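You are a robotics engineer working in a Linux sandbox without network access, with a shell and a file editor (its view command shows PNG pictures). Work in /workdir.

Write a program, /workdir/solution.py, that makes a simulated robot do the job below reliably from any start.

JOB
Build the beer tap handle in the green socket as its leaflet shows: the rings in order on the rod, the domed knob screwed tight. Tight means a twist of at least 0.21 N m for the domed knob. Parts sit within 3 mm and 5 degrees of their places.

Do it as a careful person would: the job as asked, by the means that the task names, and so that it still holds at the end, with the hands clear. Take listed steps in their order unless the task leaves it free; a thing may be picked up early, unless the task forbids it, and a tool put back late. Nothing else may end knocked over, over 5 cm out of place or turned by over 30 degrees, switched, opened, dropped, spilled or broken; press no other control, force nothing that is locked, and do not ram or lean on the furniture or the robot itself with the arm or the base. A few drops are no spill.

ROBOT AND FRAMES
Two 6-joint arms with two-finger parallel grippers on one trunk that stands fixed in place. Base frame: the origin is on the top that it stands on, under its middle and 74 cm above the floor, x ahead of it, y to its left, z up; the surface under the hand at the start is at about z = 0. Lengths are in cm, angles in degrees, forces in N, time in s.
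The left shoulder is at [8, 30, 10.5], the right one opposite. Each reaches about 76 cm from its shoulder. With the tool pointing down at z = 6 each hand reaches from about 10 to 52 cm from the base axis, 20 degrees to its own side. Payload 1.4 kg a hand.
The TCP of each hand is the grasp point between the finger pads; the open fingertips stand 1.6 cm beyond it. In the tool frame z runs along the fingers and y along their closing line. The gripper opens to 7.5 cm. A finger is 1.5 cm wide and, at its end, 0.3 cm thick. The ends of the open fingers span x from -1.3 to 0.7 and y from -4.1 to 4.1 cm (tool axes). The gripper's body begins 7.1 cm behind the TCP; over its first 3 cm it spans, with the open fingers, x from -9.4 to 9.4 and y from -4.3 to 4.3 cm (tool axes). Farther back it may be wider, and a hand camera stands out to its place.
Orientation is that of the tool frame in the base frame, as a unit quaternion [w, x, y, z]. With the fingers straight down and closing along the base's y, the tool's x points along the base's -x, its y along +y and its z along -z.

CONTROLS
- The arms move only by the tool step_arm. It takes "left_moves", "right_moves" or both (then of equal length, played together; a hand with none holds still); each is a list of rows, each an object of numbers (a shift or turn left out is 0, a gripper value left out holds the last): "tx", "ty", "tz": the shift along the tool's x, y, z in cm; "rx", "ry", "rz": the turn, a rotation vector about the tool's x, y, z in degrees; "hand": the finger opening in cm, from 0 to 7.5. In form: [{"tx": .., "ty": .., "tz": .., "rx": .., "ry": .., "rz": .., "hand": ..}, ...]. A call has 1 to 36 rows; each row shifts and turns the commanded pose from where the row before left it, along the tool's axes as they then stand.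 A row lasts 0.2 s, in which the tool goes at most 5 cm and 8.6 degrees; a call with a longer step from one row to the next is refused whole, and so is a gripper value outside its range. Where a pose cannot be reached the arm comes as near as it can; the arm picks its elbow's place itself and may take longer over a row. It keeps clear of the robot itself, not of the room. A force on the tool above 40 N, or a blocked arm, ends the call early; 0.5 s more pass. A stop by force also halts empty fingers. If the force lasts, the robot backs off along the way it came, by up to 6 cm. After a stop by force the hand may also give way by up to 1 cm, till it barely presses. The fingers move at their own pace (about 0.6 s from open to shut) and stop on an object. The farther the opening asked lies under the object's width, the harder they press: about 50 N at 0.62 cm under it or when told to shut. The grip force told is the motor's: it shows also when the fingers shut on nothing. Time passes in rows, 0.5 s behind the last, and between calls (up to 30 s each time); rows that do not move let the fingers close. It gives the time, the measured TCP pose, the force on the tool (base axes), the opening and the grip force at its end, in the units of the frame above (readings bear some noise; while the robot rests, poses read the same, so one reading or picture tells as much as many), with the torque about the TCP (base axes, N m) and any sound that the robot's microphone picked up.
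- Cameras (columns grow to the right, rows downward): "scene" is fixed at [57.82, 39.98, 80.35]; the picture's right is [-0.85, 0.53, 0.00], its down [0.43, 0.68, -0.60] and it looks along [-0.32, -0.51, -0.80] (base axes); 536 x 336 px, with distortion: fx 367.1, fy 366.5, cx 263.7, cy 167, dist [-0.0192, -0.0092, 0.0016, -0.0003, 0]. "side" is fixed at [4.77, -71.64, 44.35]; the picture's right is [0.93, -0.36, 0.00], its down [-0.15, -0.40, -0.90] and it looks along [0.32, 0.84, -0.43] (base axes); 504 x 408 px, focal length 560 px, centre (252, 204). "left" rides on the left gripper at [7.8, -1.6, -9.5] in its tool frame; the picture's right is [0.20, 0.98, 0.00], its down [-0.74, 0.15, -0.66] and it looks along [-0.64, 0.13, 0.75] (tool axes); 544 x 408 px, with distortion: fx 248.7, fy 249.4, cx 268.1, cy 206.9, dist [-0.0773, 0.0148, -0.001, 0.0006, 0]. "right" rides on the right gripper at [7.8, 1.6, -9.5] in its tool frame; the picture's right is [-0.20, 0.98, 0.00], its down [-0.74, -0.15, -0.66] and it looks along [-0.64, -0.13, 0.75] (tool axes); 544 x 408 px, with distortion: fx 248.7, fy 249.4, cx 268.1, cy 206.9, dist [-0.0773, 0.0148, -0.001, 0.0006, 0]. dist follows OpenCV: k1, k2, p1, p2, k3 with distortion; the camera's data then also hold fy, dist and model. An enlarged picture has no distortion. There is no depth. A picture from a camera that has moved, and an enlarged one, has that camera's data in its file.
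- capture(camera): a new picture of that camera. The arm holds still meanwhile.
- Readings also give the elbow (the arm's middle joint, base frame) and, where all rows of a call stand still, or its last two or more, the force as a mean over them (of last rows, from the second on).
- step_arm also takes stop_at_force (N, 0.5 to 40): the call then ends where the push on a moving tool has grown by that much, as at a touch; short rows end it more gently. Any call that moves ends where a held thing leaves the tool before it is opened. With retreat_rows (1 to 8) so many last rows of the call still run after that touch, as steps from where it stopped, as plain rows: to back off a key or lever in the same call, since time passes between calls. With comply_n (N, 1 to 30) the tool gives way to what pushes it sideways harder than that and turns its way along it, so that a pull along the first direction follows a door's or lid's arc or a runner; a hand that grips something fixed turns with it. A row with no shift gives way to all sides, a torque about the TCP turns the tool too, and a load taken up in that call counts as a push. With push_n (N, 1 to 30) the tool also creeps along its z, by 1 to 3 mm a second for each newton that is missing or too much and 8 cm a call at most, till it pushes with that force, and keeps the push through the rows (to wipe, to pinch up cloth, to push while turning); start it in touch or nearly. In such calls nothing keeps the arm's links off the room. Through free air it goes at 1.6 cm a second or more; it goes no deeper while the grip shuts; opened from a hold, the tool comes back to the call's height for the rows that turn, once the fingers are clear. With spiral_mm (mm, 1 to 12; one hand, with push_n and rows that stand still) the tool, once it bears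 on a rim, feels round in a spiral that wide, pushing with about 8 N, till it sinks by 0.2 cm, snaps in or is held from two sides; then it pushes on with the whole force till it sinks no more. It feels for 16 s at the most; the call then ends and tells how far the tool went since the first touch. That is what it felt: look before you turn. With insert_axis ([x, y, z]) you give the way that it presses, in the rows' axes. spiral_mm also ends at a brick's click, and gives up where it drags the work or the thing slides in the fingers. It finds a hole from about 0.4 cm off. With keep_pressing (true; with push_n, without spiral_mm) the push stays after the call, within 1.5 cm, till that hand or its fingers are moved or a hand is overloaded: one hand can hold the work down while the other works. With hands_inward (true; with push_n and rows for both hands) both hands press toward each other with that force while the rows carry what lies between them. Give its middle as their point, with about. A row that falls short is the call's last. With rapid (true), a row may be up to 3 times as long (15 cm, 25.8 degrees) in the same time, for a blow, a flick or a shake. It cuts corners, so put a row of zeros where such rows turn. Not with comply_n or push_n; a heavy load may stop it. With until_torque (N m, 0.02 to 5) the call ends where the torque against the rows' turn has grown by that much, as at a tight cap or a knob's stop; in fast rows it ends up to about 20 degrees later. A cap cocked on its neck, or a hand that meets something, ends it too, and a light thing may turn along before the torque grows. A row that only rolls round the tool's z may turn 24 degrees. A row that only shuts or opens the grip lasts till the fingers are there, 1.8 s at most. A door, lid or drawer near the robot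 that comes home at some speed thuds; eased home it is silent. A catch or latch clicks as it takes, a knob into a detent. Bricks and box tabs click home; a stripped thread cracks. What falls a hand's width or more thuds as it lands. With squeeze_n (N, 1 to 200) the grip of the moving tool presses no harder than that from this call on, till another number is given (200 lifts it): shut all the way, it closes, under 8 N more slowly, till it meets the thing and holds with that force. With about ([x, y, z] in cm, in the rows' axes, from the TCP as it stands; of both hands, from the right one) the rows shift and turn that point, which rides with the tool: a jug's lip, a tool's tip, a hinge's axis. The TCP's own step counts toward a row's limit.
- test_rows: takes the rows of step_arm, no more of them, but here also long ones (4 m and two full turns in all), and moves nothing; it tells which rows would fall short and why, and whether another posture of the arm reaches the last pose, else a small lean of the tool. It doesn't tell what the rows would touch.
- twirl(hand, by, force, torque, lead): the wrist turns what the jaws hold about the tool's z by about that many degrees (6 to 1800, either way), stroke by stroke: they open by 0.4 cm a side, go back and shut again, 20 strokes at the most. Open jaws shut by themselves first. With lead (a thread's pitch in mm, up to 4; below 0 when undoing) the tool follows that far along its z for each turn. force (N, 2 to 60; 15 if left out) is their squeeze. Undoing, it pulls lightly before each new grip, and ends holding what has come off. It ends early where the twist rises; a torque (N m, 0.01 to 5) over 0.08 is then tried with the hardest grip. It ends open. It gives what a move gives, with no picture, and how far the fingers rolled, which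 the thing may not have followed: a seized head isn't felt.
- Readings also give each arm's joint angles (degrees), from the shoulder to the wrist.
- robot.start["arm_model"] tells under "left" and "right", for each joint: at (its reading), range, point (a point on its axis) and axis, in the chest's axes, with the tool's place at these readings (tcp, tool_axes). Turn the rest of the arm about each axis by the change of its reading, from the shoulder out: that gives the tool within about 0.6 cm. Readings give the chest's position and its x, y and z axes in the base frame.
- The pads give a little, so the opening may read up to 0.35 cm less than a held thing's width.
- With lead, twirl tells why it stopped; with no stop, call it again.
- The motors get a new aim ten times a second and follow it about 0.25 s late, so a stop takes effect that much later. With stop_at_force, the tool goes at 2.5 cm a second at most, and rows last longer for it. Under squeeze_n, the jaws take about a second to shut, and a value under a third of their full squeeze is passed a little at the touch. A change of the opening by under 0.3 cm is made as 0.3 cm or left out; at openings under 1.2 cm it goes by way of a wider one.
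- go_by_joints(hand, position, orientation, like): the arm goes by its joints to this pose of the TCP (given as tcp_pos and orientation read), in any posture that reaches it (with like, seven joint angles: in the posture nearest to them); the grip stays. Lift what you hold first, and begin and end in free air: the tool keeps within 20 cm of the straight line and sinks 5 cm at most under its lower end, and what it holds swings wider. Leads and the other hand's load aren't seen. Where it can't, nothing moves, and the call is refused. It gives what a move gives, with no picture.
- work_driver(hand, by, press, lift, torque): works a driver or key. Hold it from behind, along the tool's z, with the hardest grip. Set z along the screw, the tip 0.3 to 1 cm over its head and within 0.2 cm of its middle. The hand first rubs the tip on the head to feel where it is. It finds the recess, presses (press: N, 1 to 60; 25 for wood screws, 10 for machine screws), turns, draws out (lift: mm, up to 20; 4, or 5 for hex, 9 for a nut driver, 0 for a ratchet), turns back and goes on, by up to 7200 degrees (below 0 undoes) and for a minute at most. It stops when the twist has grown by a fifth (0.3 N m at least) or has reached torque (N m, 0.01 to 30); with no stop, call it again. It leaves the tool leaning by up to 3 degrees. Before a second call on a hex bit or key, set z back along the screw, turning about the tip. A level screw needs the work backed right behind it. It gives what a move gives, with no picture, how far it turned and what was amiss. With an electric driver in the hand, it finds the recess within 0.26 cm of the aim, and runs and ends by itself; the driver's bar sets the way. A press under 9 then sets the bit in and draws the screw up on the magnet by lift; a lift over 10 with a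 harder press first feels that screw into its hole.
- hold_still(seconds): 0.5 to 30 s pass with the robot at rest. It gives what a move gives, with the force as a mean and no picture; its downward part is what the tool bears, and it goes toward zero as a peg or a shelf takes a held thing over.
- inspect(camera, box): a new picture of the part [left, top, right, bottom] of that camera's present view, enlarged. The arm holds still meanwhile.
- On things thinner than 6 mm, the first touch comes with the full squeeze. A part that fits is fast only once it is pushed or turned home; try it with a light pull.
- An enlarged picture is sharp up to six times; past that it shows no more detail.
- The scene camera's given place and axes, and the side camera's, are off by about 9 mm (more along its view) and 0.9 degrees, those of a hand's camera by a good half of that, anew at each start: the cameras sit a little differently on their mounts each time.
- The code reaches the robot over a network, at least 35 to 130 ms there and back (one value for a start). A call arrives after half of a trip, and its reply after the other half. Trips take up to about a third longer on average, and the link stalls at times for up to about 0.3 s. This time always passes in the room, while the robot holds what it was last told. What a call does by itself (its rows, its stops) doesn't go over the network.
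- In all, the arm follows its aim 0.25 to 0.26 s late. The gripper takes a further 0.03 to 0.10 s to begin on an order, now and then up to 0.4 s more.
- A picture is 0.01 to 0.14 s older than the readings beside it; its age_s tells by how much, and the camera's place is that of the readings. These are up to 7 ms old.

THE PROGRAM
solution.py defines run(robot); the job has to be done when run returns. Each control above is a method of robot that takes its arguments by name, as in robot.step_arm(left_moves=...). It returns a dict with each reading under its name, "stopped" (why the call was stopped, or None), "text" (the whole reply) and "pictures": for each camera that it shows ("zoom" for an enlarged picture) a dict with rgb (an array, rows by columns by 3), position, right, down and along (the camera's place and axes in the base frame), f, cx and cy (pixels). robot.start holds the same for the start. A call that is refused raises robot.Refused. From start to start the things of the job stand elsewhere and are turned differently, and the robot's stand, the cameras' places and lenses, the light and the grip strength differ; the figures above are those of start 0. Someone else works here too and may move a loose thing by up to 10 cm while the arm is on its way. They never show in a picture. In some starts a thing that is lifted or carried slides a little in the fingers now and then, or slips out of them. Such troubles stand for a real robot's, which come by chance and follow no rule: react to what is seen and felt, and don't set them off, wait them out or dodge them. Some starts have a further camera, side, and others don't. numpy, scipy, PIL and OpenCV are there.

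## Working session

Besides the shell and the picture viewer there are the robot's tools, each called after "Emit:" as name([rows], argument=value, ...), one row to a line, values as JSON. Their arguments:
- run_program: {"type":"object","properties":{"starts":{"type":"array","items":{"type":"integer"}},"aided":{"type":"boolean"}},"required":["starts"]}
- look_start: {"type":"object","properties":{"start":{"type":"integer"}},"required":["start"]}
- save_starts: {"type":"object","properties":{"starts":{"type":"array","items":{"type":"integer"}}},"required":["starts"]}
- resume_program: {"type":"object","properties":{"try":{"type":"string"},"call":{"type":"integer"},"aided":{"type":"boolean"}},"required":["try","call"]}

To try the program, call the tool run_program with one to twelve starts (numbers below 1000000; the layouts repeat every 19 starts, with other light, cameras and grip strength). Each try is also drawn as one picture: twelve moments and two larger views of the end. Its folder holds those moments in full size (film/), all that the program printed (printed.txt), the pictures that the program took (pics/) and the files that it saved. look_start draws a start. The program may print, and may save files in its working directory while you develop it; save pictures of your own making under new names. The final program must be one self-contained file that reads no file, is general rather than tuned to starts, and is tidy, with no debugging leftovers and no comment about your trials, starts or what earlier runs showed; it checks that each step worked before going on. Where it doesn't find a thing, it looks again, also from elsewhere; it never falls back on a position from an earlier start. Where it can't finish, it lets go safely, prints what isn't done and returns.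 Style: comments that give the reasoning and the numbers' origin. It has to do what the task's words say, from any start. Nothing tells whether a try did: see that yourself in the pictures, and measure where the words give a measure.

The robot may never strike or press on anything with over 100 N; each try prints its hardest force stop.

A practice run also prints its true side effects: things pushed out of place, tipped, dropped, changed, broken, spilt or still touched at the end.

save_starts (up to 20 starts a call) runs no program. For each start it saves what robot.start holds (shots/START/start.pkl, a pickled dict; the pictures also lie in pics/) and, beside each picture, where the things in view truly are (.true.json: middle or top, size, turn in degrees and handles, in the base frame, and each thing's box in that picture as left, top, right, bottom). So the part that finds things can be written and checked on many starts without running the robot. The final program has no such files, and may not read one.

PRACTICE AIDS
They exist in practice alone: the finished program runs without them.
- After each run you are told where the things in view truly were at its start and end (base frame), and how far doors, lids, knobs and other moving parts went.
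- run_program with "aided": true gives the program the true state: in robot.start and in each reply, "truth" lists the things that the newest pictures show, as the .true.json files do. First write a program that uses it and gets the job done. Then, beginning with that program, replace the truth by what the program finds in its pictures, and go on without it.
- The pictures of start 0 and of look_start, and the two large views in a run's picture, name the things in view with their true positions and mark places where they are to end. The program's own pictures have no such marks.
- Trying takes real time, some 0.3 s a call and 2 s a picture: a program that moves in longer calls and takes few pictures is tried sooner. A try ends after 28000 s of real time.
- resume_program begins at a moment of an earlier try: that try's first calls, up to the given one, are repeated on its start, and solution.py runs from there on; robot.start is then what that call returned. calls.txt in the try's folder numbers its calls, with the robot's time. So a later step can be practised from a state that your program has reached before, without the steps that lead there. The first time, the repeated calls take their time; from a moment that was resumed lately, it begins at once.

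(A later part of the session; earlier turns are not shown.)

```bash
cd /workdir && cat src/b_things.py src/d_arm.py
```

```text
# ---------------------------------------------------------------- the things of the job

@dataclass(frozen=True)
class Kind:
    """A turned part, the right way up."""
    name: str
    wall: tuple       # (radius, height) pairs from the foot up
    bore: float
    colour: tuple     # of its top against the table, in logarithms: brightness, warmth, greenness

    @property
    def height(self):
        return self.wall[-1][1]

    @property
    def radius(self):
        return max(r for r, _ in self.wall)

    def corners(self, count=48):
        """Points round the wall; the rims are bevelled, which takes 0.4 mm off at each end."""
        return np.vstack([arc(np.clip(z, 0.04, self.height - 0.04) * UP, r, count)[:, :3] for r, z in self.wall])

    def outline(self, eye):
        rows = [silhouette(self.corners(), eye, 64)]
        for (radius, z), outward in ((self.wall[0], -1), (self.wall[-1], 1)):
            if self.bore and (eye[2] - z) * outward > 0:   # a face that the eye sees adds its bore and its near rim
                near = np.arctan2(eye[1], eye[0])
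                rows += [arc(z * UP, self.bore, 20), arc(z * UP - 0.04 * outward * UP, radius, 16, near - 1.3, near + 1.3)]
        return np.vstack(rows)

    def box(self, margin):
        return grid(*[[-self.radius - margin, self.radius + margin]] * 2, [0, self.height])


# The parts in the leaflet's order, with their measures.
RINGS = [Kind("brown foot ring", ((1.25, 0), (1.45, 2.2)), 0.54, (-0.28, 0.38, -0.06)),
         Kind("pale ring", ((1.45, 0), (1.6, 1.6)), 0.54, (0.5, 0.17, 0.02)),
         Kind("red cone ring", ((1.6, 0), (1.95, 2.4)), 0.54, (-0.13, 0.8, -0.23)),
         Kind("black ring", ((1.95, 0), (2.1, 1.5)), 0.54, (-0.6, -0.02, -0.04)),
         Kind("label barrel", ((2.1, 0), (2.1, 3.0)), 0.54, (0.48, 0.2, 0.03)),
         Kind("oak shoulder ring", ((2.1, 0), (1.6, 1.6)), 0.54, (0.17, 0.58, 0.08))]
KNOB = Kind("domed knob", ((1.6, 0), (1.6, 1.6), (1.48, 2.21), (1.13, 2.73), (0.61, 3.08), (0.01, 3.2)), 0,
            (-0.37, 0.42, -0.07))
PARTS = RINGS + [KNOB]

SOCKET_TOP, PLATE_TOP, PLATE_HALF, HEX_HOLE = 2.36, 0.89, np.array([3.47, 4.47]), 1.117


def hexagon(radius, z):
    return radius * spin(np.arange(7) * 60)[:, :, 0] + z * UP


def rectangle(half, z):
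    return np.c_[np.array([(-1, -1), (1, -1), (1, 1), (-1, 1), (-1, -1)]) * half, np.full(5, z)]


def nearest_sides(corners, eye, count):
    return sorted(zip(corners[:-1], corners[1:]), key=lambda side: -(side[0] + side[1])[:2] @ eye[:2])[:count]


def socket_outline(eye):
    """The four screw heads, the hex hole's rim and the plate's edges against the table."""
    rows = [arc(centre, 0.355, 12) for centre in grid([-2.5, 2.5], [-3.5, 3.5], [1.0])]
    rows.append(path(hexagon(HEX_HOLE, SOCKET_TOP), 8))
    for a, b in nearest_sides(rectangle(PLATE_HALF, 0), eye, 4):
        middle = (a + b) / 2
        lift = 0 if (eye - middle) @ middle > 0 else PLATE_TOP * UP    # a near side shows its foot, a far one its top
        rows.append(line(0.9 * a + 0.1 * middle + lift, 0.9 * b + 0.1 * middle + lift, 14))
    return np.vstack(rows)


HOLDER_TOP, HOLDER_FLOOR = 1.97, 0.4


def holder_outline(eye):
    """The block that the rod starts in: its top, the hole's near rim, and its plate's near screws and edges."""
    near = np.arctan2(eye[1], eye[0])
    screws = sorted(rectangle(2.2, 0.48)[:4], key=lambda centre: -centre @ eye)[:3]
    return np.vstack([path(rectangle(2.1, HOLDER_TOP), 10), arc(HOLDER_TOP * UP, 1.19, 14, near - 1.2, near + 1.2),
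                      *(arc(centre, 0.355, 10) for centre in screws),
                      *(line(a, b, 12) for a, b in nearest_sides(rectangle(3.0, 0), eye, 2))])


# The rod, from its foot up: hex foot, ferrule, shaft, thread. In the socket its foot stands 1 cm above the table.
HEX_FOOT, FERRULE, FERRULE_TOP, SHAFT, SHAFT_TOP, THREAD, ROD_LENGTH = 1.1, 1.255, 3.0, 0.5, 15.0, 0.4, 16.4
ROD_SEAT = 1.0
TIP_HEIGHT = ROD_SEAT + ROD_LENGTH
ROD = Kind("core rod", ((SHAFT, 0), (SHAFT, ROD_LENGTH)), 0, ())


def flanks(eye, radius, low, high, count):
    """The two outer edges of a cylinder about the z axis."""
    near, half = np.arctan2(eye[1], eye[0]), np.arccos(min(radius / np.hypot(eye[0], eye[1]), 1))
    sides = [radius * np.array([np.cos(a), np.sin(a), 0]) for a in (near - half, near + half)]
    return np.vstack([line(side + low * UP, side + high * UP, count) for side in sides])


def tip_outline(eye, bare=4.0):
    """The rod's upper end, bare for this length, about the middle of its end face."""
    return np.vstack([flanks(eye, SHAFT, -bare, SHAFT_TOP - ROD_LENGTH, 14), flanks(eye, THREAD, -1.0, -0.2, 8),
                      arc(0 * UP, 0.31, 20)])


def rod_outline(eye):
    """All that shows of the rod while its foot is in a hole."""
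    return np.vstack([arc(FERRULE_TOP * UP, FERRULE, 20), flanks(eye, SHAFT, FERRULE_TOP + 1, SHAFT_TOP, 30),
                      flanks(eye, THREAD, ROD_LENGTH - 1, ROD_LENGTH - 0.2, 4), arc(ROD_LENGTH * UP, 0.31, 10)])


def shank_outline(eye):
    """What shows of the held rod however it is turned: the ferrule's top and the shaft over it."""
    return np.vstack([arc(FERRULE_TOP * UP, FERRULE, 24), flanks(eye, SHAFT, FERRULE_TOP + 0.2, FERRULE_TOP + 3, 8)])


def foot_outline(eye):
    """The lower end of the held rod. The chrome mirrors its surroundings, so only these edges can be trusted."""
    sides = nearest_sides(hexagon(HEX_FOOT, 0), eye, 3)
    return np.vstack([*(line(a, b, count) for (a, b), count in zip(sides, (12, 12, 6))),
                      *(line(corner, corner + 1.6 * UP, 5) for corner in sides[0]), shank_outline(eye)])


def about(outline, origin):
    """The same outline, about another origin."""
    return lambda eye: outline(eye + origin) - np.r_[origin, 0, 0, 0]

# ---------------------------------------------------------------- arms

class Chain:
    """One arm's joints as the robot describes them. All methods take many postures at once."""

    def __init__(self, start, name):
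        model, chest, axes = start["arm_model"][name], np.array(start["chest position"]), np.array(start["chest axes"])
        self.used = [i for i, (low, high) in enumerate(model["range"]) if high > low]
        self.rest = np.radians(model["at"])[self.used]
        self.low, self.high = np.radians(model["range"])[self.used].T
        self.points = np.array(model["point"])[self.used] @ axes + chest
        self.axes = unit(np.array(model["axis"])[self.used] @ axes)
        self.tool = Pose(np.array(model["tcp"]) @ axes + chest,
                         Rotation.from_matrix((np.array(model["tool_axes"]) @ axes).T).as_matrix())

    def frames(self, q):
        """The tool's place and axes, and each joint's axis and a point on it."""
        q = np.atleast_2d(q)
        turns = rot((self.axes * (q - self.rest)[:, :, None]).reshape(-1, 3)).reshape(len(q), 6, 3, 3)
        R, shift = np.tile(EYE, (len(q), 1, 1)), np.zeros((len(q), 3))
        axes, points = np.empty((2, len(q), 6, 3))
        for i in range(6):
            axes[:, i], points[:, i] = R @ self.axes[i], R @ self.points[i] + shift
            R = R @ turns[:, i]
            shift = points[:, i] - R @ self.points[i]
        return R @ self.tool.p + shift, R @ self.tool.R, axes, points

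    def solve(self, p, R, seed=None, frames=None):
        """Joint angles for tool poses, and the degrees left to the nearest joint limit (negative: no reach)."""
        p = np.atleast_2d(p)
        R = np.broadcast_to(R, (len(p), 3, 3))
        if seed is None:                                   # the start posture, swung and rolled towards the pose
            wrist = p + R @ ((self.points[4] - self.tool.p) @ self.tool.R) - self.points[0]
            swing = np.arctan2(wrist[:, 1], wrist[:, 0])
            seed = np.tile(self.rest, (len(p), 1))
            seed[:, 0] = swing * self.axes[0, 2]
            seed[:, 5] = wrap(np.radians(heading(R)) - swing, 2 * np.pi) * self.axes[5, 2]
        q = np.array(np.broadcast_to(seed, (len(p), 6)))
        for _ in range(30):                                # damped Newton steps; a radian counts like 20 cm
            at, turned, axes, points = (frames or self.frames)(q)
            miss = np.c_[p - at, 20 * rotvec(R @ turned.transpose(0, 2, 1))]
            if np.abs(miss).max() < 1e-3:
                break
            J = np.concatenate([np.cross(axes, at[:, None] - points), 20 * axes], 2)
            step = np.linalg.solve(J @ J.transpose(0, 2, 1) + 0.2 * np.eye(6), J @ miss[:, :, None])[:, :, 0]
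            q += step * np.minimum(1, 0.4 / (np.abs(step).max(1, keepdims=True) + 1e-9))
        slack = np.degrees(np.minimum(q - self.low, self.high - q).min(1))
        return q, np.where(np.abs(miss).max(1) < 0.02, slack, -99)


LINK = 4.2               # half the thickness of the arm's links

# A finger's sections along the tool's z: (z, how far back in x, thickness). Measured in the hand cameras' pictures.
FINGER = [(1.6, -0.8, 0.3), (0.5, -1.7, 0.5), (-1.0, -2.8, 0.8), (-2.5, -4.4, 1.4), (-4.0, -6.6, 1.9),
          (-5.5, -9.8, 2.4), (-6.6, -9.8, 2.4)]


def finger_points(side, width):
    return np.vstack([grid(np.linspace(back, 0.55, int((0.55 - back) / 1.5) + 2),
                           side * (width / 2 + np.array([0, thick])), [z]) for z, back, thick in FINGER])


def finger_outline(width):
    """The edges of both fingers that face the hand camera, in the tool's axes."""
    outer = np.array([[0.49, 0.31, 1.6], [0.51, 0.8, -1.25], [0.57, 2.32, -5.0]]) + [0, width / 2, 0]
    inner = np.array([[0.39, 0.06, 1.6], [-0.75, 0.05, 1.6], [-3.19, 0.05, -1.8]]) + [0, width / 2, 0]
    rows = np.vstack([path(outer, 14), line(outer[0], inner[0], 4), line(*inner[:2], 6), line(*inner[1:], 16)])
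    return np.vstack([rows, rows * [1, -1, 1, 1, -1, 1]])


class Arm:
    """Moves one arm in true coordinates, in spite of soft joints and readings that are some degrees off."""

    # How far each joint's command must lead before the joint slides, and how much stiffer than the motor's
    # spring the friction holds until then. Both were measured as command minus reading after moves.
    DEAD_BAND = np.radians([0.3, 0.55, 0.55, 0.42, 0.38, 0.35])
    STICKING = np.array([1.2, 1.8, 1.8, 1.8, 1.6, 1.4])
    # The plausible size of each error that calibration solves for, six numbers each: the joints' zeros, their sag
    # under the hand's weight, their scale, the base's pose (the socket defines the frame) and the camera's mount.
    ERROR_SPREAD = np.array([[0.03] * 6, [0.015] * 6, [0.01] * 6, [2, 2, 0.5, 0.015, 0.015, 0.02],
                             [0.5, 0.5, 0.5, 0.008, 0.008, 0.008]])

    def __init__(self, robot, name):
        self.robot, self.name, self.side = robot, name, 1 if name == "left" else -1
        self.chain = Chain(robot.start, name)
        self.lens = View(robot.start["pictures"][name])
        self.mount = self.chain.tool.inverse() @ self.lens.pose
        self.errors = np.zeros((5, 6))
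        self.sightings = []              # (joints, camera pose as the socket's picture gives it, socket's middle)
        self.tcp_in_camera = None
        self.load = np.zeros((0, 3))     # corner points of what the hand holds, in the tool's axes
        self.bias = np.zeros(6)          # the part of command minus reading that is not friction
        self.read(robot.start)
        self.command = self.q.copy()

    # -- where the hand truly is

    def frames(self, q, errors=None):
        zeros, sag, scale, base, _ = self.errors if errors is None else errors
        p, R, axes, points = self.chain.frames(q)
        weight_at = p + R @ [-4.4, 0, -14]
        moment = (np.cross(weight_at[:, None] - points, -UP) * axes).sum(2) / 30
        p, R, axes, points = self.chain.frames(q + zeros + sag * moment + scale * (q - self.chain.rest))
        stand = Pose(base[:3], EYE).turned(rot(base[3:]), self.chain.points[0] + base[:3])
        return stand(p), stand.R @ R, axes @ stand.R.T, stand(points)

    def tool(self, q=None):
        p, R, _, _ = self.frames(self.q if q is None else q)
        return Pose(p[0], R[0])

    def true_mount(self, errors=None):
        off = (self.errors if errors is None else errors)[4]
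        return Pose(self.mount.p + off[:3], rot(off[3:]) @ self.mount.R)

    def camera(self, q=None):
        return self.tool(q) @ self.true_mount()

    def solve(self, p, R, seed=None):
        return self.chain.solve(p, R, seed, self.frames)

    def bearing(self, point):
        """Degrees from the base's x to the point, seen from the shoulder."""
        return np.degrees(np.arctan2(*(point - self.chain.points[0])[1::-1]))

    def ready(self):
        return len(self.sightings) >= 3 and self.tcp_in_camera is not None

    def calibrate(self):
        """Fits the errors to the sightings of the socket (good to 0.5 mm and 0.25 degrees) and of the fingers."""
        q = np.array([s[0] for s in self.sightings])
        seen_R = np.array([s[1].R for s in self.sightings])
        marks = np.array([s[2] for s in self.sightings])
        in_camera = np.array([pose.inverse()(mark) for _, pose, mark in self.sightings])

        def misfit(x):
            errors = x.reshape(5, 6) * self.ERROR_SPREAD
            mount = self.true_mount(errors)
            p, R, _, _ = self.frames(q, errors)
            shift = p + np.einsum("nij,nj->ni", R, mount(in_camera)) - marks
            turn = np.degrees(rotvec(seen_R @ (R @ mount.R).transpose(0, 2, 1)))
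            fingers = [] if self.tcp_in_camera is None else (mount.inverse().p - self.tcp_in_camera) / [0.02, 0.02, 0.06]
            return np.r_[shift.ravel() / 0.05, turn.ravel() / 0.25, fingers, x]

        best = least_squares(misfit, (self.errors / self.ERROR_SPREAD).ravel(), loss="soft_l1", f_scale=3, max_nfev=15)
        self.errors = best.x.reshape(5, 6) * self.ERROR_SPREAD

    def sight_fingers(self):
        """Finds how the camera sits on the hand from the empty fingers' outline at two openings."""
        sights = []
        for width in (4.0, 7.5):
            self.grip(width)
            view = View(self.robot.inspect(camera=self.name, box=[160, 120, 400, 300])["pictures"]["zoom"])
            view.pose = Pose(np.zeros(3), EYE)
            sights.append((view, lambda eye, rows=finger_outline(self.width): rows))
        given = self.mount.inverse()
        guess, _ = match(*sights[1], [given.shifted([0, 0, d]) for d in np.arange(-1.6, 1.7, 0.4)], 1.5)
        pose, share = fit(sights, guess, [0.5] * 3 + [0.004] * 3, given, spans=(12, 10, 8, 6, 4, 3, 2, 2))
        if share > 0.5:
            self.tcp_in_camera = pose.p

    # -- pictures

    def look(self, points=None):
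        """A picture from the hand camera, enlarged on these points if any are given."""
        if points is None:
            view = View(self.robot.capture(camera=self.name)["pictures"][self.name])
        else:
            self.lens.pose, size = self.camera(), self.lens.size
            pixels = np.clip(self.lens.pixels(points), 0, size)
            low, high = pixels.min(0), pixels.max(0)
            half = size / 2 * np.clip(((high - low) / size).max(), 1 / 6, 0.9)     # sharp up to six times
            middle = np.clip((low + high) / 2, half, size - half)
            box = [int(b) for b in np.r_[middle - half, middle + half]]
            view = View(self.robot.inspect(camera=self.name, box=box)["pictures"]["zoom"])
        read = view.pose @ self.mount.inverse()            # a picture tells the pose with more digits than a reply
        self.q = view.q = self.chain.solve(read.p, read.R, self.q)[0][0]
        view.pose = self.camera()
        view.hidden = self.hand_mask(view)
        return view

    def hand_mask(self, view):
        mask, to_camera = np.zeros(view.hidden.shape, np.uint8), self.true_mount().inverse()
        body = grid([-9.8, -4, 1], np.linspace(-5.5, 5.5, 5), [-6, -9])
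        for points in (finger_points(-1, self.width), finger_points(1, self.width), body, self.load):
            if len(points):
                cv2.fillConvexPoly(mask, cv2.convexHull(view.project(to_camera(points)).astype(np.int32)), 1)
        return cv2.dilate(mask, np.ones((7, 7), np.uint8))

    # -- moving

    def read(self, reply):
        w, x, y, z = reply[self.name + "_orientation"]
        joints = np.radians(reply[self.name + "_joint angles"])[self.chain.used]
        self.q = self.chain.solve(reply[self.name + "_tcp_pos"], Rotation.from_quat([x, y, z, w]).as_matrix(), joints)[0][0]
        self.width = reply[self.name + "_gripper_width"]
        self.force = np.array(reply[self.name + "_wrist_force"])
        self.torque = np.array(reply[self.name + "_torque"])
        self.reply = reply

    def rows(self, commands):
        """The steps of the tool that lead from the present joint command through these."""
        p, R, _, _ = self.chain.frames(np.vstack([self.command, commands]))
        back = R[:-1].transpose(0, 2, 1)
        steps = np.c_[np.einsum("nij,nj->ni", back, np.diff(p, axis=0)), np.degrees(rotvec(back @ R[1:]))]
        return [dict(zip(("tx", "ty", "tz", "rx", "ry", "rz"), step.tolist())) for step in steps]

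    def send(self, commands):
        """Plays joint commands. Raises Trouble if the robot cuts the move short."""
        for batch in np.split(commands, range(36, len(commands), 36)):
            self.call(self.rows(batch))
            self.command = batch[-1]

    def call(self, rows, **options):
        try:
            reply = self.robot.step_arm(**{self.name + "_moves": rows}, **options)
        except self.robot.Refused as refusal:
            raise Trouble(f"a move of the {self.name} arm was refused: {refusal}") from refusal
        self.read(reply)
        if reply["stopped"] or "out of reach" in reply["text"]:
            self.command, self.bias = self.q.copy(), np.zeros(6)       # the robot starts anew from where it stands
            raise Trouble(f"the {self.name} arm stopped short: {reply['stopped'] or 'out of reach'}")

    def grip(self, width, squeeze=200):
        self.call([{"hand": float(width)}, {}, {}], squeeze_n=squeeze)

    def follow(self, postures, free=True):
        """Goes through the postures, each joint's command leading by what its friction takes."""
        lead, before, commands = self.command - self.q - self.bias, self.q, []
        for q in postures:
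            wanted = lead + self.STICKING * (q - before)
            lead, before = np.clip(wanted, -self.DEAD_BAND, self.DEAD_BAND), q
            commands.append(q + self.bias + lead)
        self.send(np.array(commands))
        if free:                         # a joint that slid and still missed shows an offset, such as a load's sag
            slid = np.abs(lead) > 0.99 * self.DEAD_BAND
            self.bias = np.clip(self.bias + 0.7 * slid * (postures[-1] - self.q), -0.03, 0.03)

    def glide(self, pose, pace=1.5, free=True):
        """A straight move, at most pace cm and three times as many degrees a row."""
        now = self.tool()
        turn = rotvec(pose.R @ now.R.T)
        count = int(max(np.linalg.norm(pose.p - now.p), np.degrees(np.linalg.norm(turn)) / 3) / pace) + 1
        part = np.arange(1, count + 1)[:, None] / count
        postures, slack = self.solve(now.p + part * (pose.p - now.p), rot(part * turn) @ now.R, self.q)
        if slack.min() < 0:
            raise Trouble(f"the {self.name} arm cannot reach along the line")
        self.follow(postures, free)

    def settle(self, pose, within=0.04, tries=6):
        """Corrects in free air till the tool is this near the pose; a degree counts like 0.15 cm."""
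        for _ in range(tries):
            now = self.tool()
            if max(np.linalg.norm(pose.p - now.p), 0.15 * np.degrees(np.linalg.norm(rotvec(pose.R @ now.R.T)))) < within:
                return
            self.glide(pose)

    def shake(self, strength=2.0, count=10):
        """A fading tremor about the command. It leaves the joints free of friction, and works a part into a fit."""
        swings = np.r_[np.linspace(strength, 0.1, count) * (-1.0) ** np.arange(count), 0]
        self.send(self.command + swings[:, None] * self.DEAD_BAND)

    # -- keeping clear

    def clearance(self, postures, room, width=None, skip=()):
        """For each posture, the least distance of hand, load and forearm from the things in the room."""
        width = self.width if width is None else width
        camera = self.mount.p + [0.8, 0, -0.9]
        hand = np.vstack([finger_points(-1, width), finger_points(1, width), self.load,
                          grid(np.linspace(-9.4, 0.8, 8), np.linspace(-4.5, 4.5, 7), [-7.1, -9.8]),
                          camera + grid([-1.5, 0, 1.5], [-1.5, 1.5], [-1.5, 0, 1.5]), np.linspace([-1.5, 0, -13], camera, 8)])
        p, R, _, joints = self.frames(postures)
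        back = R.transpose(0, 2, 1)
        forearm = joints[:, 2:3] + np.linspace(0.3, 1, 7)[:, None] * (joints[:, 3:4] - joints[:, 2:3])
        links = np.concatenate([p[:, None] + grid([-4.4], [0], [-12, -15, -18]) @ back, joints[:, 4:5], forearm], 1)
        hand = p[:, None] + hand @ back
        from_shoulder, upper_arm = hand - joints[:, 1:2], joints[:, 2:3] - joints[:, 1:2]
        along = np.clip((from_shoulder * upper_arm).sum(2) / (upper_arm ** 2).sum(2), 0, 1)
        own = np.linalg.norm(from_shoulder - along[..., None] * upper_arm, axis=2).min(1)
        return np.min([room.distance(hand, skip).min(1), room.distance(links, skip).min(1) - LINK, own - LINK - 0.4], 0)

    def may_pass(self, poses):
        """Asks the robot whether it would go through these poses; it knows its own body better than clearance()."""
        postures, _ = self.solve(np.array([pose.p for pose in poses]), np.array([pose.R for pose in poses]))
        return "fall short" not in self.robot.test_rows(**{self.name + "_moves": self.rows(postures)})["text"]

    def route(self, goal, room, skip=()):
        """Postures that lead to goal with 1.5 cm to spare (less only if an end has less), or None."""
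        ends = np.array([self.q, goal])
        need = min(1.5, self.clearance(ends, room, skip=skip).min() - 0.3)

        def free(a, b):
            return self.clearance(np.linspace(a, b, int(np.abs(a - b).max() / 0.03) + 3), room, skip=skip).min() > need

        if free(*ends):
            return list(ends)
        p, R, _, _ = self.frames(ends)
        random = np.random.default_rng(0)
        for attempt in range(200):       # up and over, ever higher and wider, and at times drawn in towards the shoulder
            via = p + random.normal(0, min(attempt / 10, 6), (2, 3))
            via += (self.chain.points[0] - via) * random.uniform(0, 0.4, (2, 1)) * (attempt % 3 == 2)
            via[:, 2] = random.uniform(np.minimum(p[:, 2], 23), np.minimum(p[:, 2] + 4 + attempt, 25))
            via, slack = self.solve(via, R if attempt % 2 else aim(heading(R), 28))
            if slack.min() > 3 and free(ends[0], via[0]) and free(via[1], ends[1]) and free(*via):
                return [ends[0], *via, ends[1]]
        return None

    def travel(self, goal, room, skip=()):
        """Goes to the posture round the things in the room. Tells whether there was a way."""
        way = self.route(goal, room, skip)
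        if way is None:
            return False
        postures = []
        for a, b in zip(way[:-1], way[1:]):
            p, R, _, _ = self.frames(np.linspace(a, b, 21))
            shift = 20 * np.linalg.norm(np.diff(p, axis=0), axis=1).max()
            turn = 20 * np.degrees(np.linalg.norm(rotvec(R[:-1].transpose(0, 2, 1) @ R[1:]), axis=1).max())
            part = np.linspace(0, 1, int(max(shift / 3, turn / 5.5)) + 3)[1:, None]
            part -= 0.04 * np.sin(2 * np.pi * part)        # softer at both ends, a quarter faster between
            postures += list(a + part * (b - a))
        self.follow(np.array(postures))
        return True
```

```bash
cd /workdir && cat src/e_room.py src/f_find.py
```

```text
# ---------------------------------------------------------------- the room

def shade(colour):
    """Brightness, warmth and greenness of a difference of log colours."""
    red, green, blue = np.moveaxis(colour, -1, 0)
    return np.stack([(red + green + blue) / 3, red - blue, green - (red + blue) / 2], -1)


class TopView:
    """A picture redrawn as a map of a level plane, each place's colour taken against its surroundings."""
    CELL = 0.25
    XS, YS = np.arange(2, 66, CELL), np.arange(-56, 56, CELL)

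    def __init__(self, view, z, surroundings):
        self.points = grid(self.XS, self.YS, [z]).reshape(len(self.XS), len(self.YS), 3)
        pixels = view.pixels(self.points)
        self.range = np.linalg.norm(self.points - view.pose.p, axis=2)
        self.shown = view.shows(pixels)
        colour = view.sample(pixels)
        nearest = ndimage.distance_transform_edt(~self.shown[::2, ::2], return_distances=False, return_indices=True)
        coarse = np.uint8(90 * (colour[::2, ::2][tuple(nearest)] - 2.9))
        table = cv2.resize(cv2.medianBlur(coarse, 2 * surroundings + 1), self.shown.shape[::-1]) / 90 + 2.9
        self.shade = shade(colour - table)

    def blobs(self, mask, least, most):
        """The points of each patch of mask whose area lies between least and most."""
        labels, count = ndimage.label(ndimage.binary_opening(mask & self.shown))
        areas = np.bincount(labels.ravel()) * self.CELL ** 2
        return [self.points[labels == i] for i in range(1, count + 1) if least < areas[i] < most]

    def spots(self, apart):
        """Places that stand out from the table while the circle at this distance round them does not; best first."""
        contrast = np.float32(np.linalg.norm(self.shade * [1, 1.4, 1.6], axis=2) * self.shown)

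        def mean(low, high):
            radius = np.hypot(*np.ogrid[-24:25, -24:25]) * self.CELL
            ring = np.float32((radius >= low) & (radius < high))
            part = cv2.filter2D(np.float32(self.shown), -1, ring / ring.sum())
            return cv2.filter2D(contrast, -1, ring / ring.sum()) / np.maximum(part, 0.01), part

        (inner, inner_shown), (outer, outer_shown) = mean(0, apart - 2.3), mean(apart - 0.5, apart + 0.5)
        score = (inner - 1.5 * outer) * (inner_shown > 0.9) * (outer_shown > 0.4) * (self.range < 50)
        peaks = (score == ndimage.maximum_filter(score, 15)) & (score > 0.1)
        return self.points[peaks][np.argsort(-score[peaks])]


class Room:
    """What the arms have to keep clear of: upright posts for known things, a map of heights for all others."""
    XS, YS, ZS = np.arange(0.0, 72), np.arange(-64.0, 64), np.arange(0.5, 45)      # the map's cells, of 1 cm
    FLOOR = grid(XS, YS, [0]).reshape(len(XS), len(YS), 3)

    def __init__(self, arms):
        self.posts = {}                  # name: x, y, radius, height
        self.place_robot(arms)
        self.map = None
        self.least_height = 17.5         # till the rod, the kit's tallest thing, is found, the hands keep above it

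    def place_robot(self, arms):
        """The arms' bases, and the column 6 cm behind their middle, where the calibration puts them."""
        bases = {arm.name + " base": arm.frames(arm.q)[3][0, 0, :2] for arm in arms}
        self.posts.update({name: (*base, 6, 14) for name, base in bases.items()})
        self.posts["column"] = (*np.mean(list(bases.values()), 0) - [6, 0], 6, 60)

    def distance(self, points, skip=()):
        """From the nearest thing. Unless skipped, the table counts as high enough to cover a part that was moved."""
        x, y, z = np.moveaxis(points, -1, 0)
        least = np.full(z.shape, 20.0) if "table" in skip else z - self.least_height
        if self.map is not None:
            cells = [x - self.XS[0], y - self.YS[0], z - self.ZS[0]]
            least = np.minimum(least, ndimage.map_coordinates(self.map, cells, order=1, mode="nearest"))
        for name, (px, py, radius, height) in self.posts.items():
            if name not in skip:
                aside, above = np.hypot(x - px, y - py) - radius, z - height
                outside = np.hypot(np.maximum(aside, 0), np.maximum(above, 0))
                least = np.minimum(least, outside + np.minimum(np.maximum(aside, above), 0))
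        return least

    def chart(self, views_by_arm, centre):
        """Maps what stands round the work at centre."""
        heights = self.coloured_things(views_by_arm, centre)
        for x, y, radius, _ in self.posts.values():                   # these are known better than the map would tell
            heights[np.linalg.norm(self.FLOOR - [x, y, 0], axis=2) < radius + 2.5] = 0
        heights = np.maximum(heights, self.leaflets(sum(views_by_arm, []), centre))
        far = np.linalg.norm(self.FLOOR - centre, axis=2) > 45        # too poorly seen to go low
        heights[far] = np.maximum(heights[far], 14)
        self.map = ndimage.distance_transform_edt(self.ZS > heights[..., None]) - 0.6

    def coloured_things(self, views_by_arm, centre):
        """Heights of the columns of cells that look unlike the table's grey from wherever they are seen."""
        cells = self.FLOOR.reshape(-1, 1, 3) + np.outer(self.ZS[:16], UP)
        table = centre + grid(np.arange(-16, 9, 2), np.arange(-20, 21, 2), [0])
        seen, unlike = np.zeros((2, *cells.shape[:2]))
        for views in filter(None, views_by_arm):                      # each camera has its own colour cast
            grey = np.median(np.vstack([v.sample(v.pixels(table))[v.shows(v.pixels(table))] for v in views]), 0)
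            for view in views:
                pixels = view.pixels(cells)
                seen += view.shows(pixels)
                unlike += view.shows(pixels) & (np.std(view.sample(pixels) - grey, axis=2) > 0.1)
        heights = np.cumprod((unlike >= 2) & (unlike >= 0.8 * seen), 1).sum(1).reshape(self.FLOOR.shape[:2])
        return np.where(heights >= 5, heights, 0)

    def leaflets(self, views, centre):
        """Heights of the leaflets, which lean back by 30 degrees and are 27 cm tall.

        Strip by strip, a leaflet stands at the distance at which all pictures agree on its print.
        """
        feet, slope = centre[0] + np.arange(2, 24, 0.5), np.tan(np.radians(60))
        points = grid(feet, self.YS, np.arange(2, 24, 0.5)).reshape(len(feet) * len(self.YS), -1, 3)
        points[..., 0] += points[..., 2] / slope
        total, squares, count = np.zeros((3, *points.shape[:2]))
        for view in views:
            grey, pixels = view.log.mean(2), view.pixels(points)
            detail = np.clip((cv2.GaussianBlur(grey, (0, 0), 1.2) - cv2.GaussianBlur(grey, (0, 0), 5)) / 0.08, -1, 1)
            value = view.sample(pixels, detail) * view.shows(pixels, 8)
            total, squares, count = total + value, squares + value ** 2, count + view.shows(pixels, 8)
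        shared, own = (ndimage.uniform_filter1d(a.sum(1).reshape(len(feet), -1), 3, 1)
                       for a in ((total ** 2 - squares) / np.maximum(count - 1, 1), squares * (count > 1)))
        agreement = shared / (own + 3)
        foot = ndimage.median_filter(np.where(agreement.max(0) > 0.55, feet[agreement.argmax(0)], feet[-1] + 4), 5)
        return np.clip((self.XS[:, None] + 0.5 - foot) * slope, 0, 27)


# ---------------------------------------------------------------- finding things

CELLS = grid(np.arange(7, 56, 2.0), np.arange(-48, 42, 2.0), [1.0])      # the table within the arms' reach


class Finder:
    """Knows where things are, and moves the hand cameras about to find out."""

    def __init__(self, robot):
        self.robot = robot
        self.right, self.left = self.arms = [Arm(robot, "right"), Arm(robot, "left")]
        self.room = Room(self.arms)
        self.random = np.random.default_rng(0)
        self.socket = self.holder = None                   # their poses on the table
        self.loose = list(PARTS)                           # the parts that are not yet on the rod
        self.things = {}                                   # kind: pose, for those whose place is known
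        self.last_seen = {}                                # kind: where to begin looking for it
        self.pictures = {arm: [] for arm in self.arms}     # whole pictures, for the map

    # -- getting about

    def reach(self, arm, pose, skip=()):
        """Goes to the pose if there is a free way, and tells whether there was."""
        q, slack = arm.solve(pose.p, pose.R)
        return slack[0] >= 0 and arm.travel(q[0], self.room, skip)

    def go(self, arm, pose, skip=()):
        if not self.reach(arm, pose, skip):
            raise Trouble(f"the {arm.name} arm finds no free way")

    def park(self, arm):
        rest = Pose(arm.chain.points[0] * [1, 1, 0] + [19, 7 * arm.side, 22], aim(15 * arm.side, 25))
        if np.linalg.norm(arm.tool().p - rest.p) > 5:
            self.go(arm, rest)

    def use(self, arm):
        """Only one arm is ever out over the work."""
        self.park(self.left if arm is self.right else self.right)

    def viewpoints(self, arm, points, heights, count=600):
        """Free postures with the TCP at these heights from which the points are in sight, nearest ones only."""
        target, mount = points.mean(0), arm.true_mount()
        R = aim(arm.bearing(target) + self.random.uniform(-75, 75, count), self.random.uniform(6, 32, count))
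        arm.lens.pose = mount
        rays = np.einsum("nij,nj->ni", R, arm.lens.rays(self.random.uniform([110, 30], [430, 170], (count, 2))))
        offset = R @ mount.p
        distance = (self.random.uniform(*heights, count) + offset[:, 2] - target[2]) / np.maximum(-rays[:, 2], 0.05)
        p = target - rays * distance[:, None] - offset
        arm.lens.hidden = arm.hand_mask(arm.lens)
        good = arm.lens.shows(arm.lens.pixels((points - p[:, None]) @ R), 8).all(1) & (distance > 8) & (distance < 60)
        if not good.any():
            return []
        q, slack = arm.solve(p[good], R[good])
        free = (slack > 6) & (arm.clearance(q, self.room) > 2.2)
        return list(q[free & (distance[good] < distance[good][free].min(initial=99) + 14)])

    def tour(self, arm, points, heights, count, visited=()):
        """Stops at count viewpoints on the points, as unlike each other and those visited as can be."""
        choices, stops = self.viewpoints(arm, points, heights), []
        for _ in range(min(count, len(choices))):
            gaps = [min([np.linalg.norm(q - other) for other in [*visited, *stops]], default=-np.linalg.norm(q - arm.q))
                    for q in choices]
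            stops.append(choices.pop(int(np.argmax(gaps))))
        self.use(arm)
        while stops:
            if arm.travel(stops.pop(int(np.argmin([np.linalg.norm(q - arm.q) for q in stops]))), self.room):
                yield

    def look_round(self, arm):
        view = arm.look()
        self.pictures[arm].append(view)
        return view

    def chart(self):
        for arm, views in self.pictures.items():
            for view in views:                             # the calibration may have improved since
                view.pose = arm.camera(view.q)
        self.room.place_robot(self.arms)
        self.room.chart(list(self.pictures.values()), self.socket.p)

    # -- the socket, which is screwed down and serves as the fixed mark

    def sight_socket(self, arm, guess, reach):
        """Enlarges the socket and gives its pose as this arm sees it, or None, and the picture."""
        view = arm.look(guess(rectangle(4 + reach / 2, 1)))
        along = unit(guess.p - view.pose.p)
        poses = [Pose(guess.p + k * reach * along, spin(a * reach) @ guess.R)
                 for k in (-0.5, 0, 0.5) for a in (-1.2, 0, 1.2)]
        pose, _ = match(view, socket_outline, poses, reach)
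        pose, share = fit([(view, socket_outline)], pose, [1, 1, 1, 0.1, 0.1, 0.1], spans=(12, 10, 8, 6, 4, 3, 2, 2))
        self.trace("socket", "", view, socket_outline, pose, share)
        return (pose if share > 0.65 else None), view

    def find_socket(self):
        """Looks across the table for a green patch of the plate's size, and checks its outline in an enlargement."""
        for arm, yaw in itertools.product(self.arms, (45, 15, 60, 30)):
            self.use(arm)
            place = arm.chain.points[0] * [1, 1, 0] + [19, -yaw / 8 * arm.side, 22]
            q, slack = arm.solve(place, aim(-yaw * arm.side, 25))
            if slack[0] < 2 or not arm.travel(q[0], self.room):
                continue
            top = TopView(self.look_round(arm), PLATE_TOP, 20)
            boxes = [cv2.minAreaRect(np.float32(blob[:, :2])) for level in (0.04, 0.07, 0.12)   # sheen pales the green
                     for blob in top.blobs(top.shade[..., 2] > level, 25, 130)]
            boxes.sort(key=lambda box: np.abs(np.sort(box[1]) - 2 * PLATE_HALF).sum())
            for (x, y), (a, b), angle in boxes[:4]:
                pose, _ = self.sight_socket(arm, Pose(np.array([x, y, 0]), spin(wrap(angle + 90 * (a > b), 180))), 2.5)
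                if pose is not None and pose.lean() < 12:
                    self.socket = Pose(pose.p * [1, 1, 0], spin(pose.yaw()))
                    self.room.posts.update(plate=(*pose.p[:2], 5.4, 1.1), boss=(*pose.p[:2], 2.0, SOCKET_TOP))
                    return
        raise Trouble("the green socket was not found")

    def calibrate(self, arm, heights, count):
        """Sights the socket from count more postures, and fits the arm's errors to all sightings."""
        wanted = len(arm.sightings) + count
        for _ in range(3):
            visited = [sighting[0] for sighting in arm.sightings]
            for _ in self.tour(arm, self.socket(grid([-4, 4], [-5, 5], [0, 2])), heights, wanted - len(visited), visited):
                if arm.tcp_in_camera is None:
                    arm.sight_fingers()
                pose, view = self.sight_socket(arm, self.socket, 5.0 if len(arm.sightings) < 2 else 2.0)
                if pose is not None:
                    arm.sightings.append((view.q, self.socket @ pose.inverse() @ view.pose, self.socket(1.5 * UP)))
                    arm.calibrate()
                if self.room.map is None:
                    self.look_round(arm)
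            if len(arm.sightings) >= wanted:
                break

    # -- the loose parts

    def note(self, kind, pose):
        for other in [k for k, old in self.things.items() if np.linalg.norm(old.p - pose.p) < 2.5]:
            self.forget(other)
        self.things[kind], self.last_seen[kind] = pose, pose.p
        self.room.posts[kind.name] = (*pose.p[:2], kind.radius, kind.height)

    def forget(self, kind):
        self.things.pop(kind, None)
        self.room.posts.pop(kind.name, None)

    def recognise(self, view, kind, point, reach):
        """The pose of this part if it stands within reach of the point, and how well it fits (1 at best)."""
        pose = Pose(point - kind.height / 2 * UP, EYE)
        for slide in (reach, 0.6):
            pose, _ = match(view, kind.outline, [view.set_down(pose, kind.height / 2)], slide)
        pose, share = fit([(view, kind.outline)], view.set_down(pose, kind.height / 2), [0.5, 0.5, 0.25, 0.003, 0.003, 0.001])
        eye = pose.inverse()(view.pose.p)
        near = np.arctan2(eye[1], eye[0])
        top = arc(kind.height * UP * (1 if kind.bore else 0.8), 0.95, 24)
        table = arc(0 * UP, kind.radius + 1.2, 24, near - 2, near + 2)
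        top, table = (np.median(view.sample(view.pixels(pose(rows[:, :3]))), 0) for rows in (top, table))
        odd = np.sum(np.square((shade(top - table) - kind.colour) / [0.3, 0.3, 0.07]))    # light and sheen vary so much
        self.trace("recognise", kind.name, view, kind.outline, pose, share, odd)
        return pose, share - 0.04 * odd - 0.3 * max(abs(pose.p[2]) - 0.5, 0)

    def examine(self, arm, point):
        """Enlarges a spot on the table and notes what stands there."""
        view = arm.look(point + grid([-4.5, 4.5], [-4.5, 4.5], [-1, 2]))
        if self.holder is None:
            guesses = [Pose(point - 1.2 * UP, spin(yaw)) for yaw in range(0, 90, 6)]
            pose = view.set_down(match(view, holder_outline, guesses, 3.0)[0], 1.2)
            pose, share = fit([(view, holder_outline)], pose, [0.5, 0.5, 0.3, 0.003, 0.003, 0.1], spans=(12, 10, 8, 6, 4, 3, 2, 2))
            self.trace("holder", "", view, holder_outline, pose, share)
            if share > 0.58:
                self.holder = pose
                self.room.posts.update(holder=(*pose.p[:2], 3.2, HOLDER_TOP), rod=(*pose.p[:2], 4.5, 17))
                return
        fits = [(*self.recognise(view, kind, point, 2.8), kind) for kind in self.loose]
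        pose, score, kind = max(fits, key=lambda entry: entry[1])
        if score > 0.58 and np.linalg.norm(pose.p - self.socket.p) > 4:       # the socket's boss looks like a dark ring
            self.note(kind, pose)

    def scan(self, arm):
        """Examines the spots that show from where the arm stands and that no known thing explains."""
        view = self.look_round(arm)
        top = TopView(view, 1.2, 10)
        spots = [*top.spots(3.7)[:12], *(top.spots(5.2)[:5] if self.holder is None else [])]
        examined = []
        for point in spots:
            new = all(np.linalg.norm(point - other) > 2 for other in examined)
            if new and self.room.distance(point[None], ["table", "rod", "plate"])[0] > 0.3:
                examined.append(point)
                self.examine(arm, point)
        return view

    def lookout(self, arm, wanted, count=400):
        """The posture that shows most of the wanted weight of the table's cells, and how much that is."""
        base = arm.chain.points[0] * [1, 1, 0]
        bearing, reach = self.random.uniform(-75, 35, count) * arm.side, self.random.uniform(14, 36, count)
        height = np.minimum(self.random.uniform(12, 36, count), self.random.uniform(21, 23, count))
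        p = base + reach[:, None] * spin(bearing)[:, :, 0] + np.outer(height, UP)
        R = aim(bearing + self.random.uniform(-100, 100, count), self.random.uniform(0, 30, count))
        q, slack = arm.solve(p, R)
        good = (slack > 4) & (arm.clearance(q, self.room) > 2)
        arm.lens.pose = arm.true_mount()
        arm.lens.hidden = arm.hand_mask(arm.lens)
        gain = in_plain_view(arm.lens, (CELLS - p[:, None]) @ R) @ wanted * good
        return gain.max(), q[gain.argmax()], arm

    def search(self, found, centre, spread):
        """Scans from ever new places, first round centre and then farther out, till found() holds. Tells if it does."""
        wanted = np.exp(-np.linalg.norm(CELLS - centre, axis=1) / spread) * (self.room.distance(CELLS, ["table"]) > 0)
        for _ in range(20):
            if found():
                return True
            right, left = (self.lookout(arm, wanted) for arm in self.arms)
            gain, posture, arm = left if left[0] > 2 * right[0] and self.left.ready() else right
            self.use(arm)
            if gain > 0 and arm.travel(posture, self.room):
                wanted[in_plain_view(self.scan(arm), CELLS)] *= 0.15
        return found()

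    def place_of(self, kind):
        if not self.search(lambda: kind in self.things, self.last_seen.get(kind, self.socket.p), 12):
            raise Trouble(f"the {kind.name} was not found")
        return self.things[kind]

    # -- the rod

    def fit_rod(self, views):
        """The rod's pose in its holder, whose hole lets it lean by up to 15 degrees."""
        pivot = 0.8 * UP
        outline, middle = about(rod_outline, pivot), self.holder(HOLDER_FLOOR * UP + pivot)
        leans = [rot(np.radians(lean)) for lean in grid(*[np.arange(-15, 15.1, 1.5)] * 2, [0]) if np.linalg.norm(lean) < 16]
        guesses = [match(view, outline, [Pose(middle, R) for R in leans], 0.1)[0] for view in views]
        fits = [fit([(view, outline) for view in views], guess, [0.2, 0.2, 0.1, 0.03, 0.03, 0.001]) for guess in guesses]
        pose, share = max(fits, key=lambda entry: entry[1])
        self.trace("rod", "", views[-1], outline, pose, share)
        return pose @ Pose(-pivot, EYE) if share > 0.5 else None

    def find_rod(self):
        """Looks at the rod from two sides, and from more if that does not settle it."""
        if not self.search(lambda: self.holder is not None, self.socket.p, 15):
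            raise Trouble("the rod's holder was not found")
        points, views = self.holder(np.vstack([rectangle(2, 1), rectangle(1.5, 17)])), []
        for _ in range(3):
            views += [self.right.look(self.holder(np.vstack([rectangle(2, 1), rectangle(3.5, 17)])))
                      for _ in self.tour(self.right, points, (21.5, 23), 2, [view.q for view in views])]
            rod = self.fit_rod(views) if len(views) > 1 else None
            if rod is not None:
                self.room.posts["rod"] = (*rod(ROD_LENGTH / 2 * UP)[:2], 1 + rod.lean() / 7, 17)
                return rod
        raise Trouble("the rod was not seen in its holder")

    def trace(self, *args):
        pass


def in_plain_view(view, points):
    """Whether a part at each of these points would show whole and large enough to be noticed."""
    return view.shows(view.pixels(points), 22) & (np.linalg.norm(points - view.pose.p, axis=-1) < 44)
```

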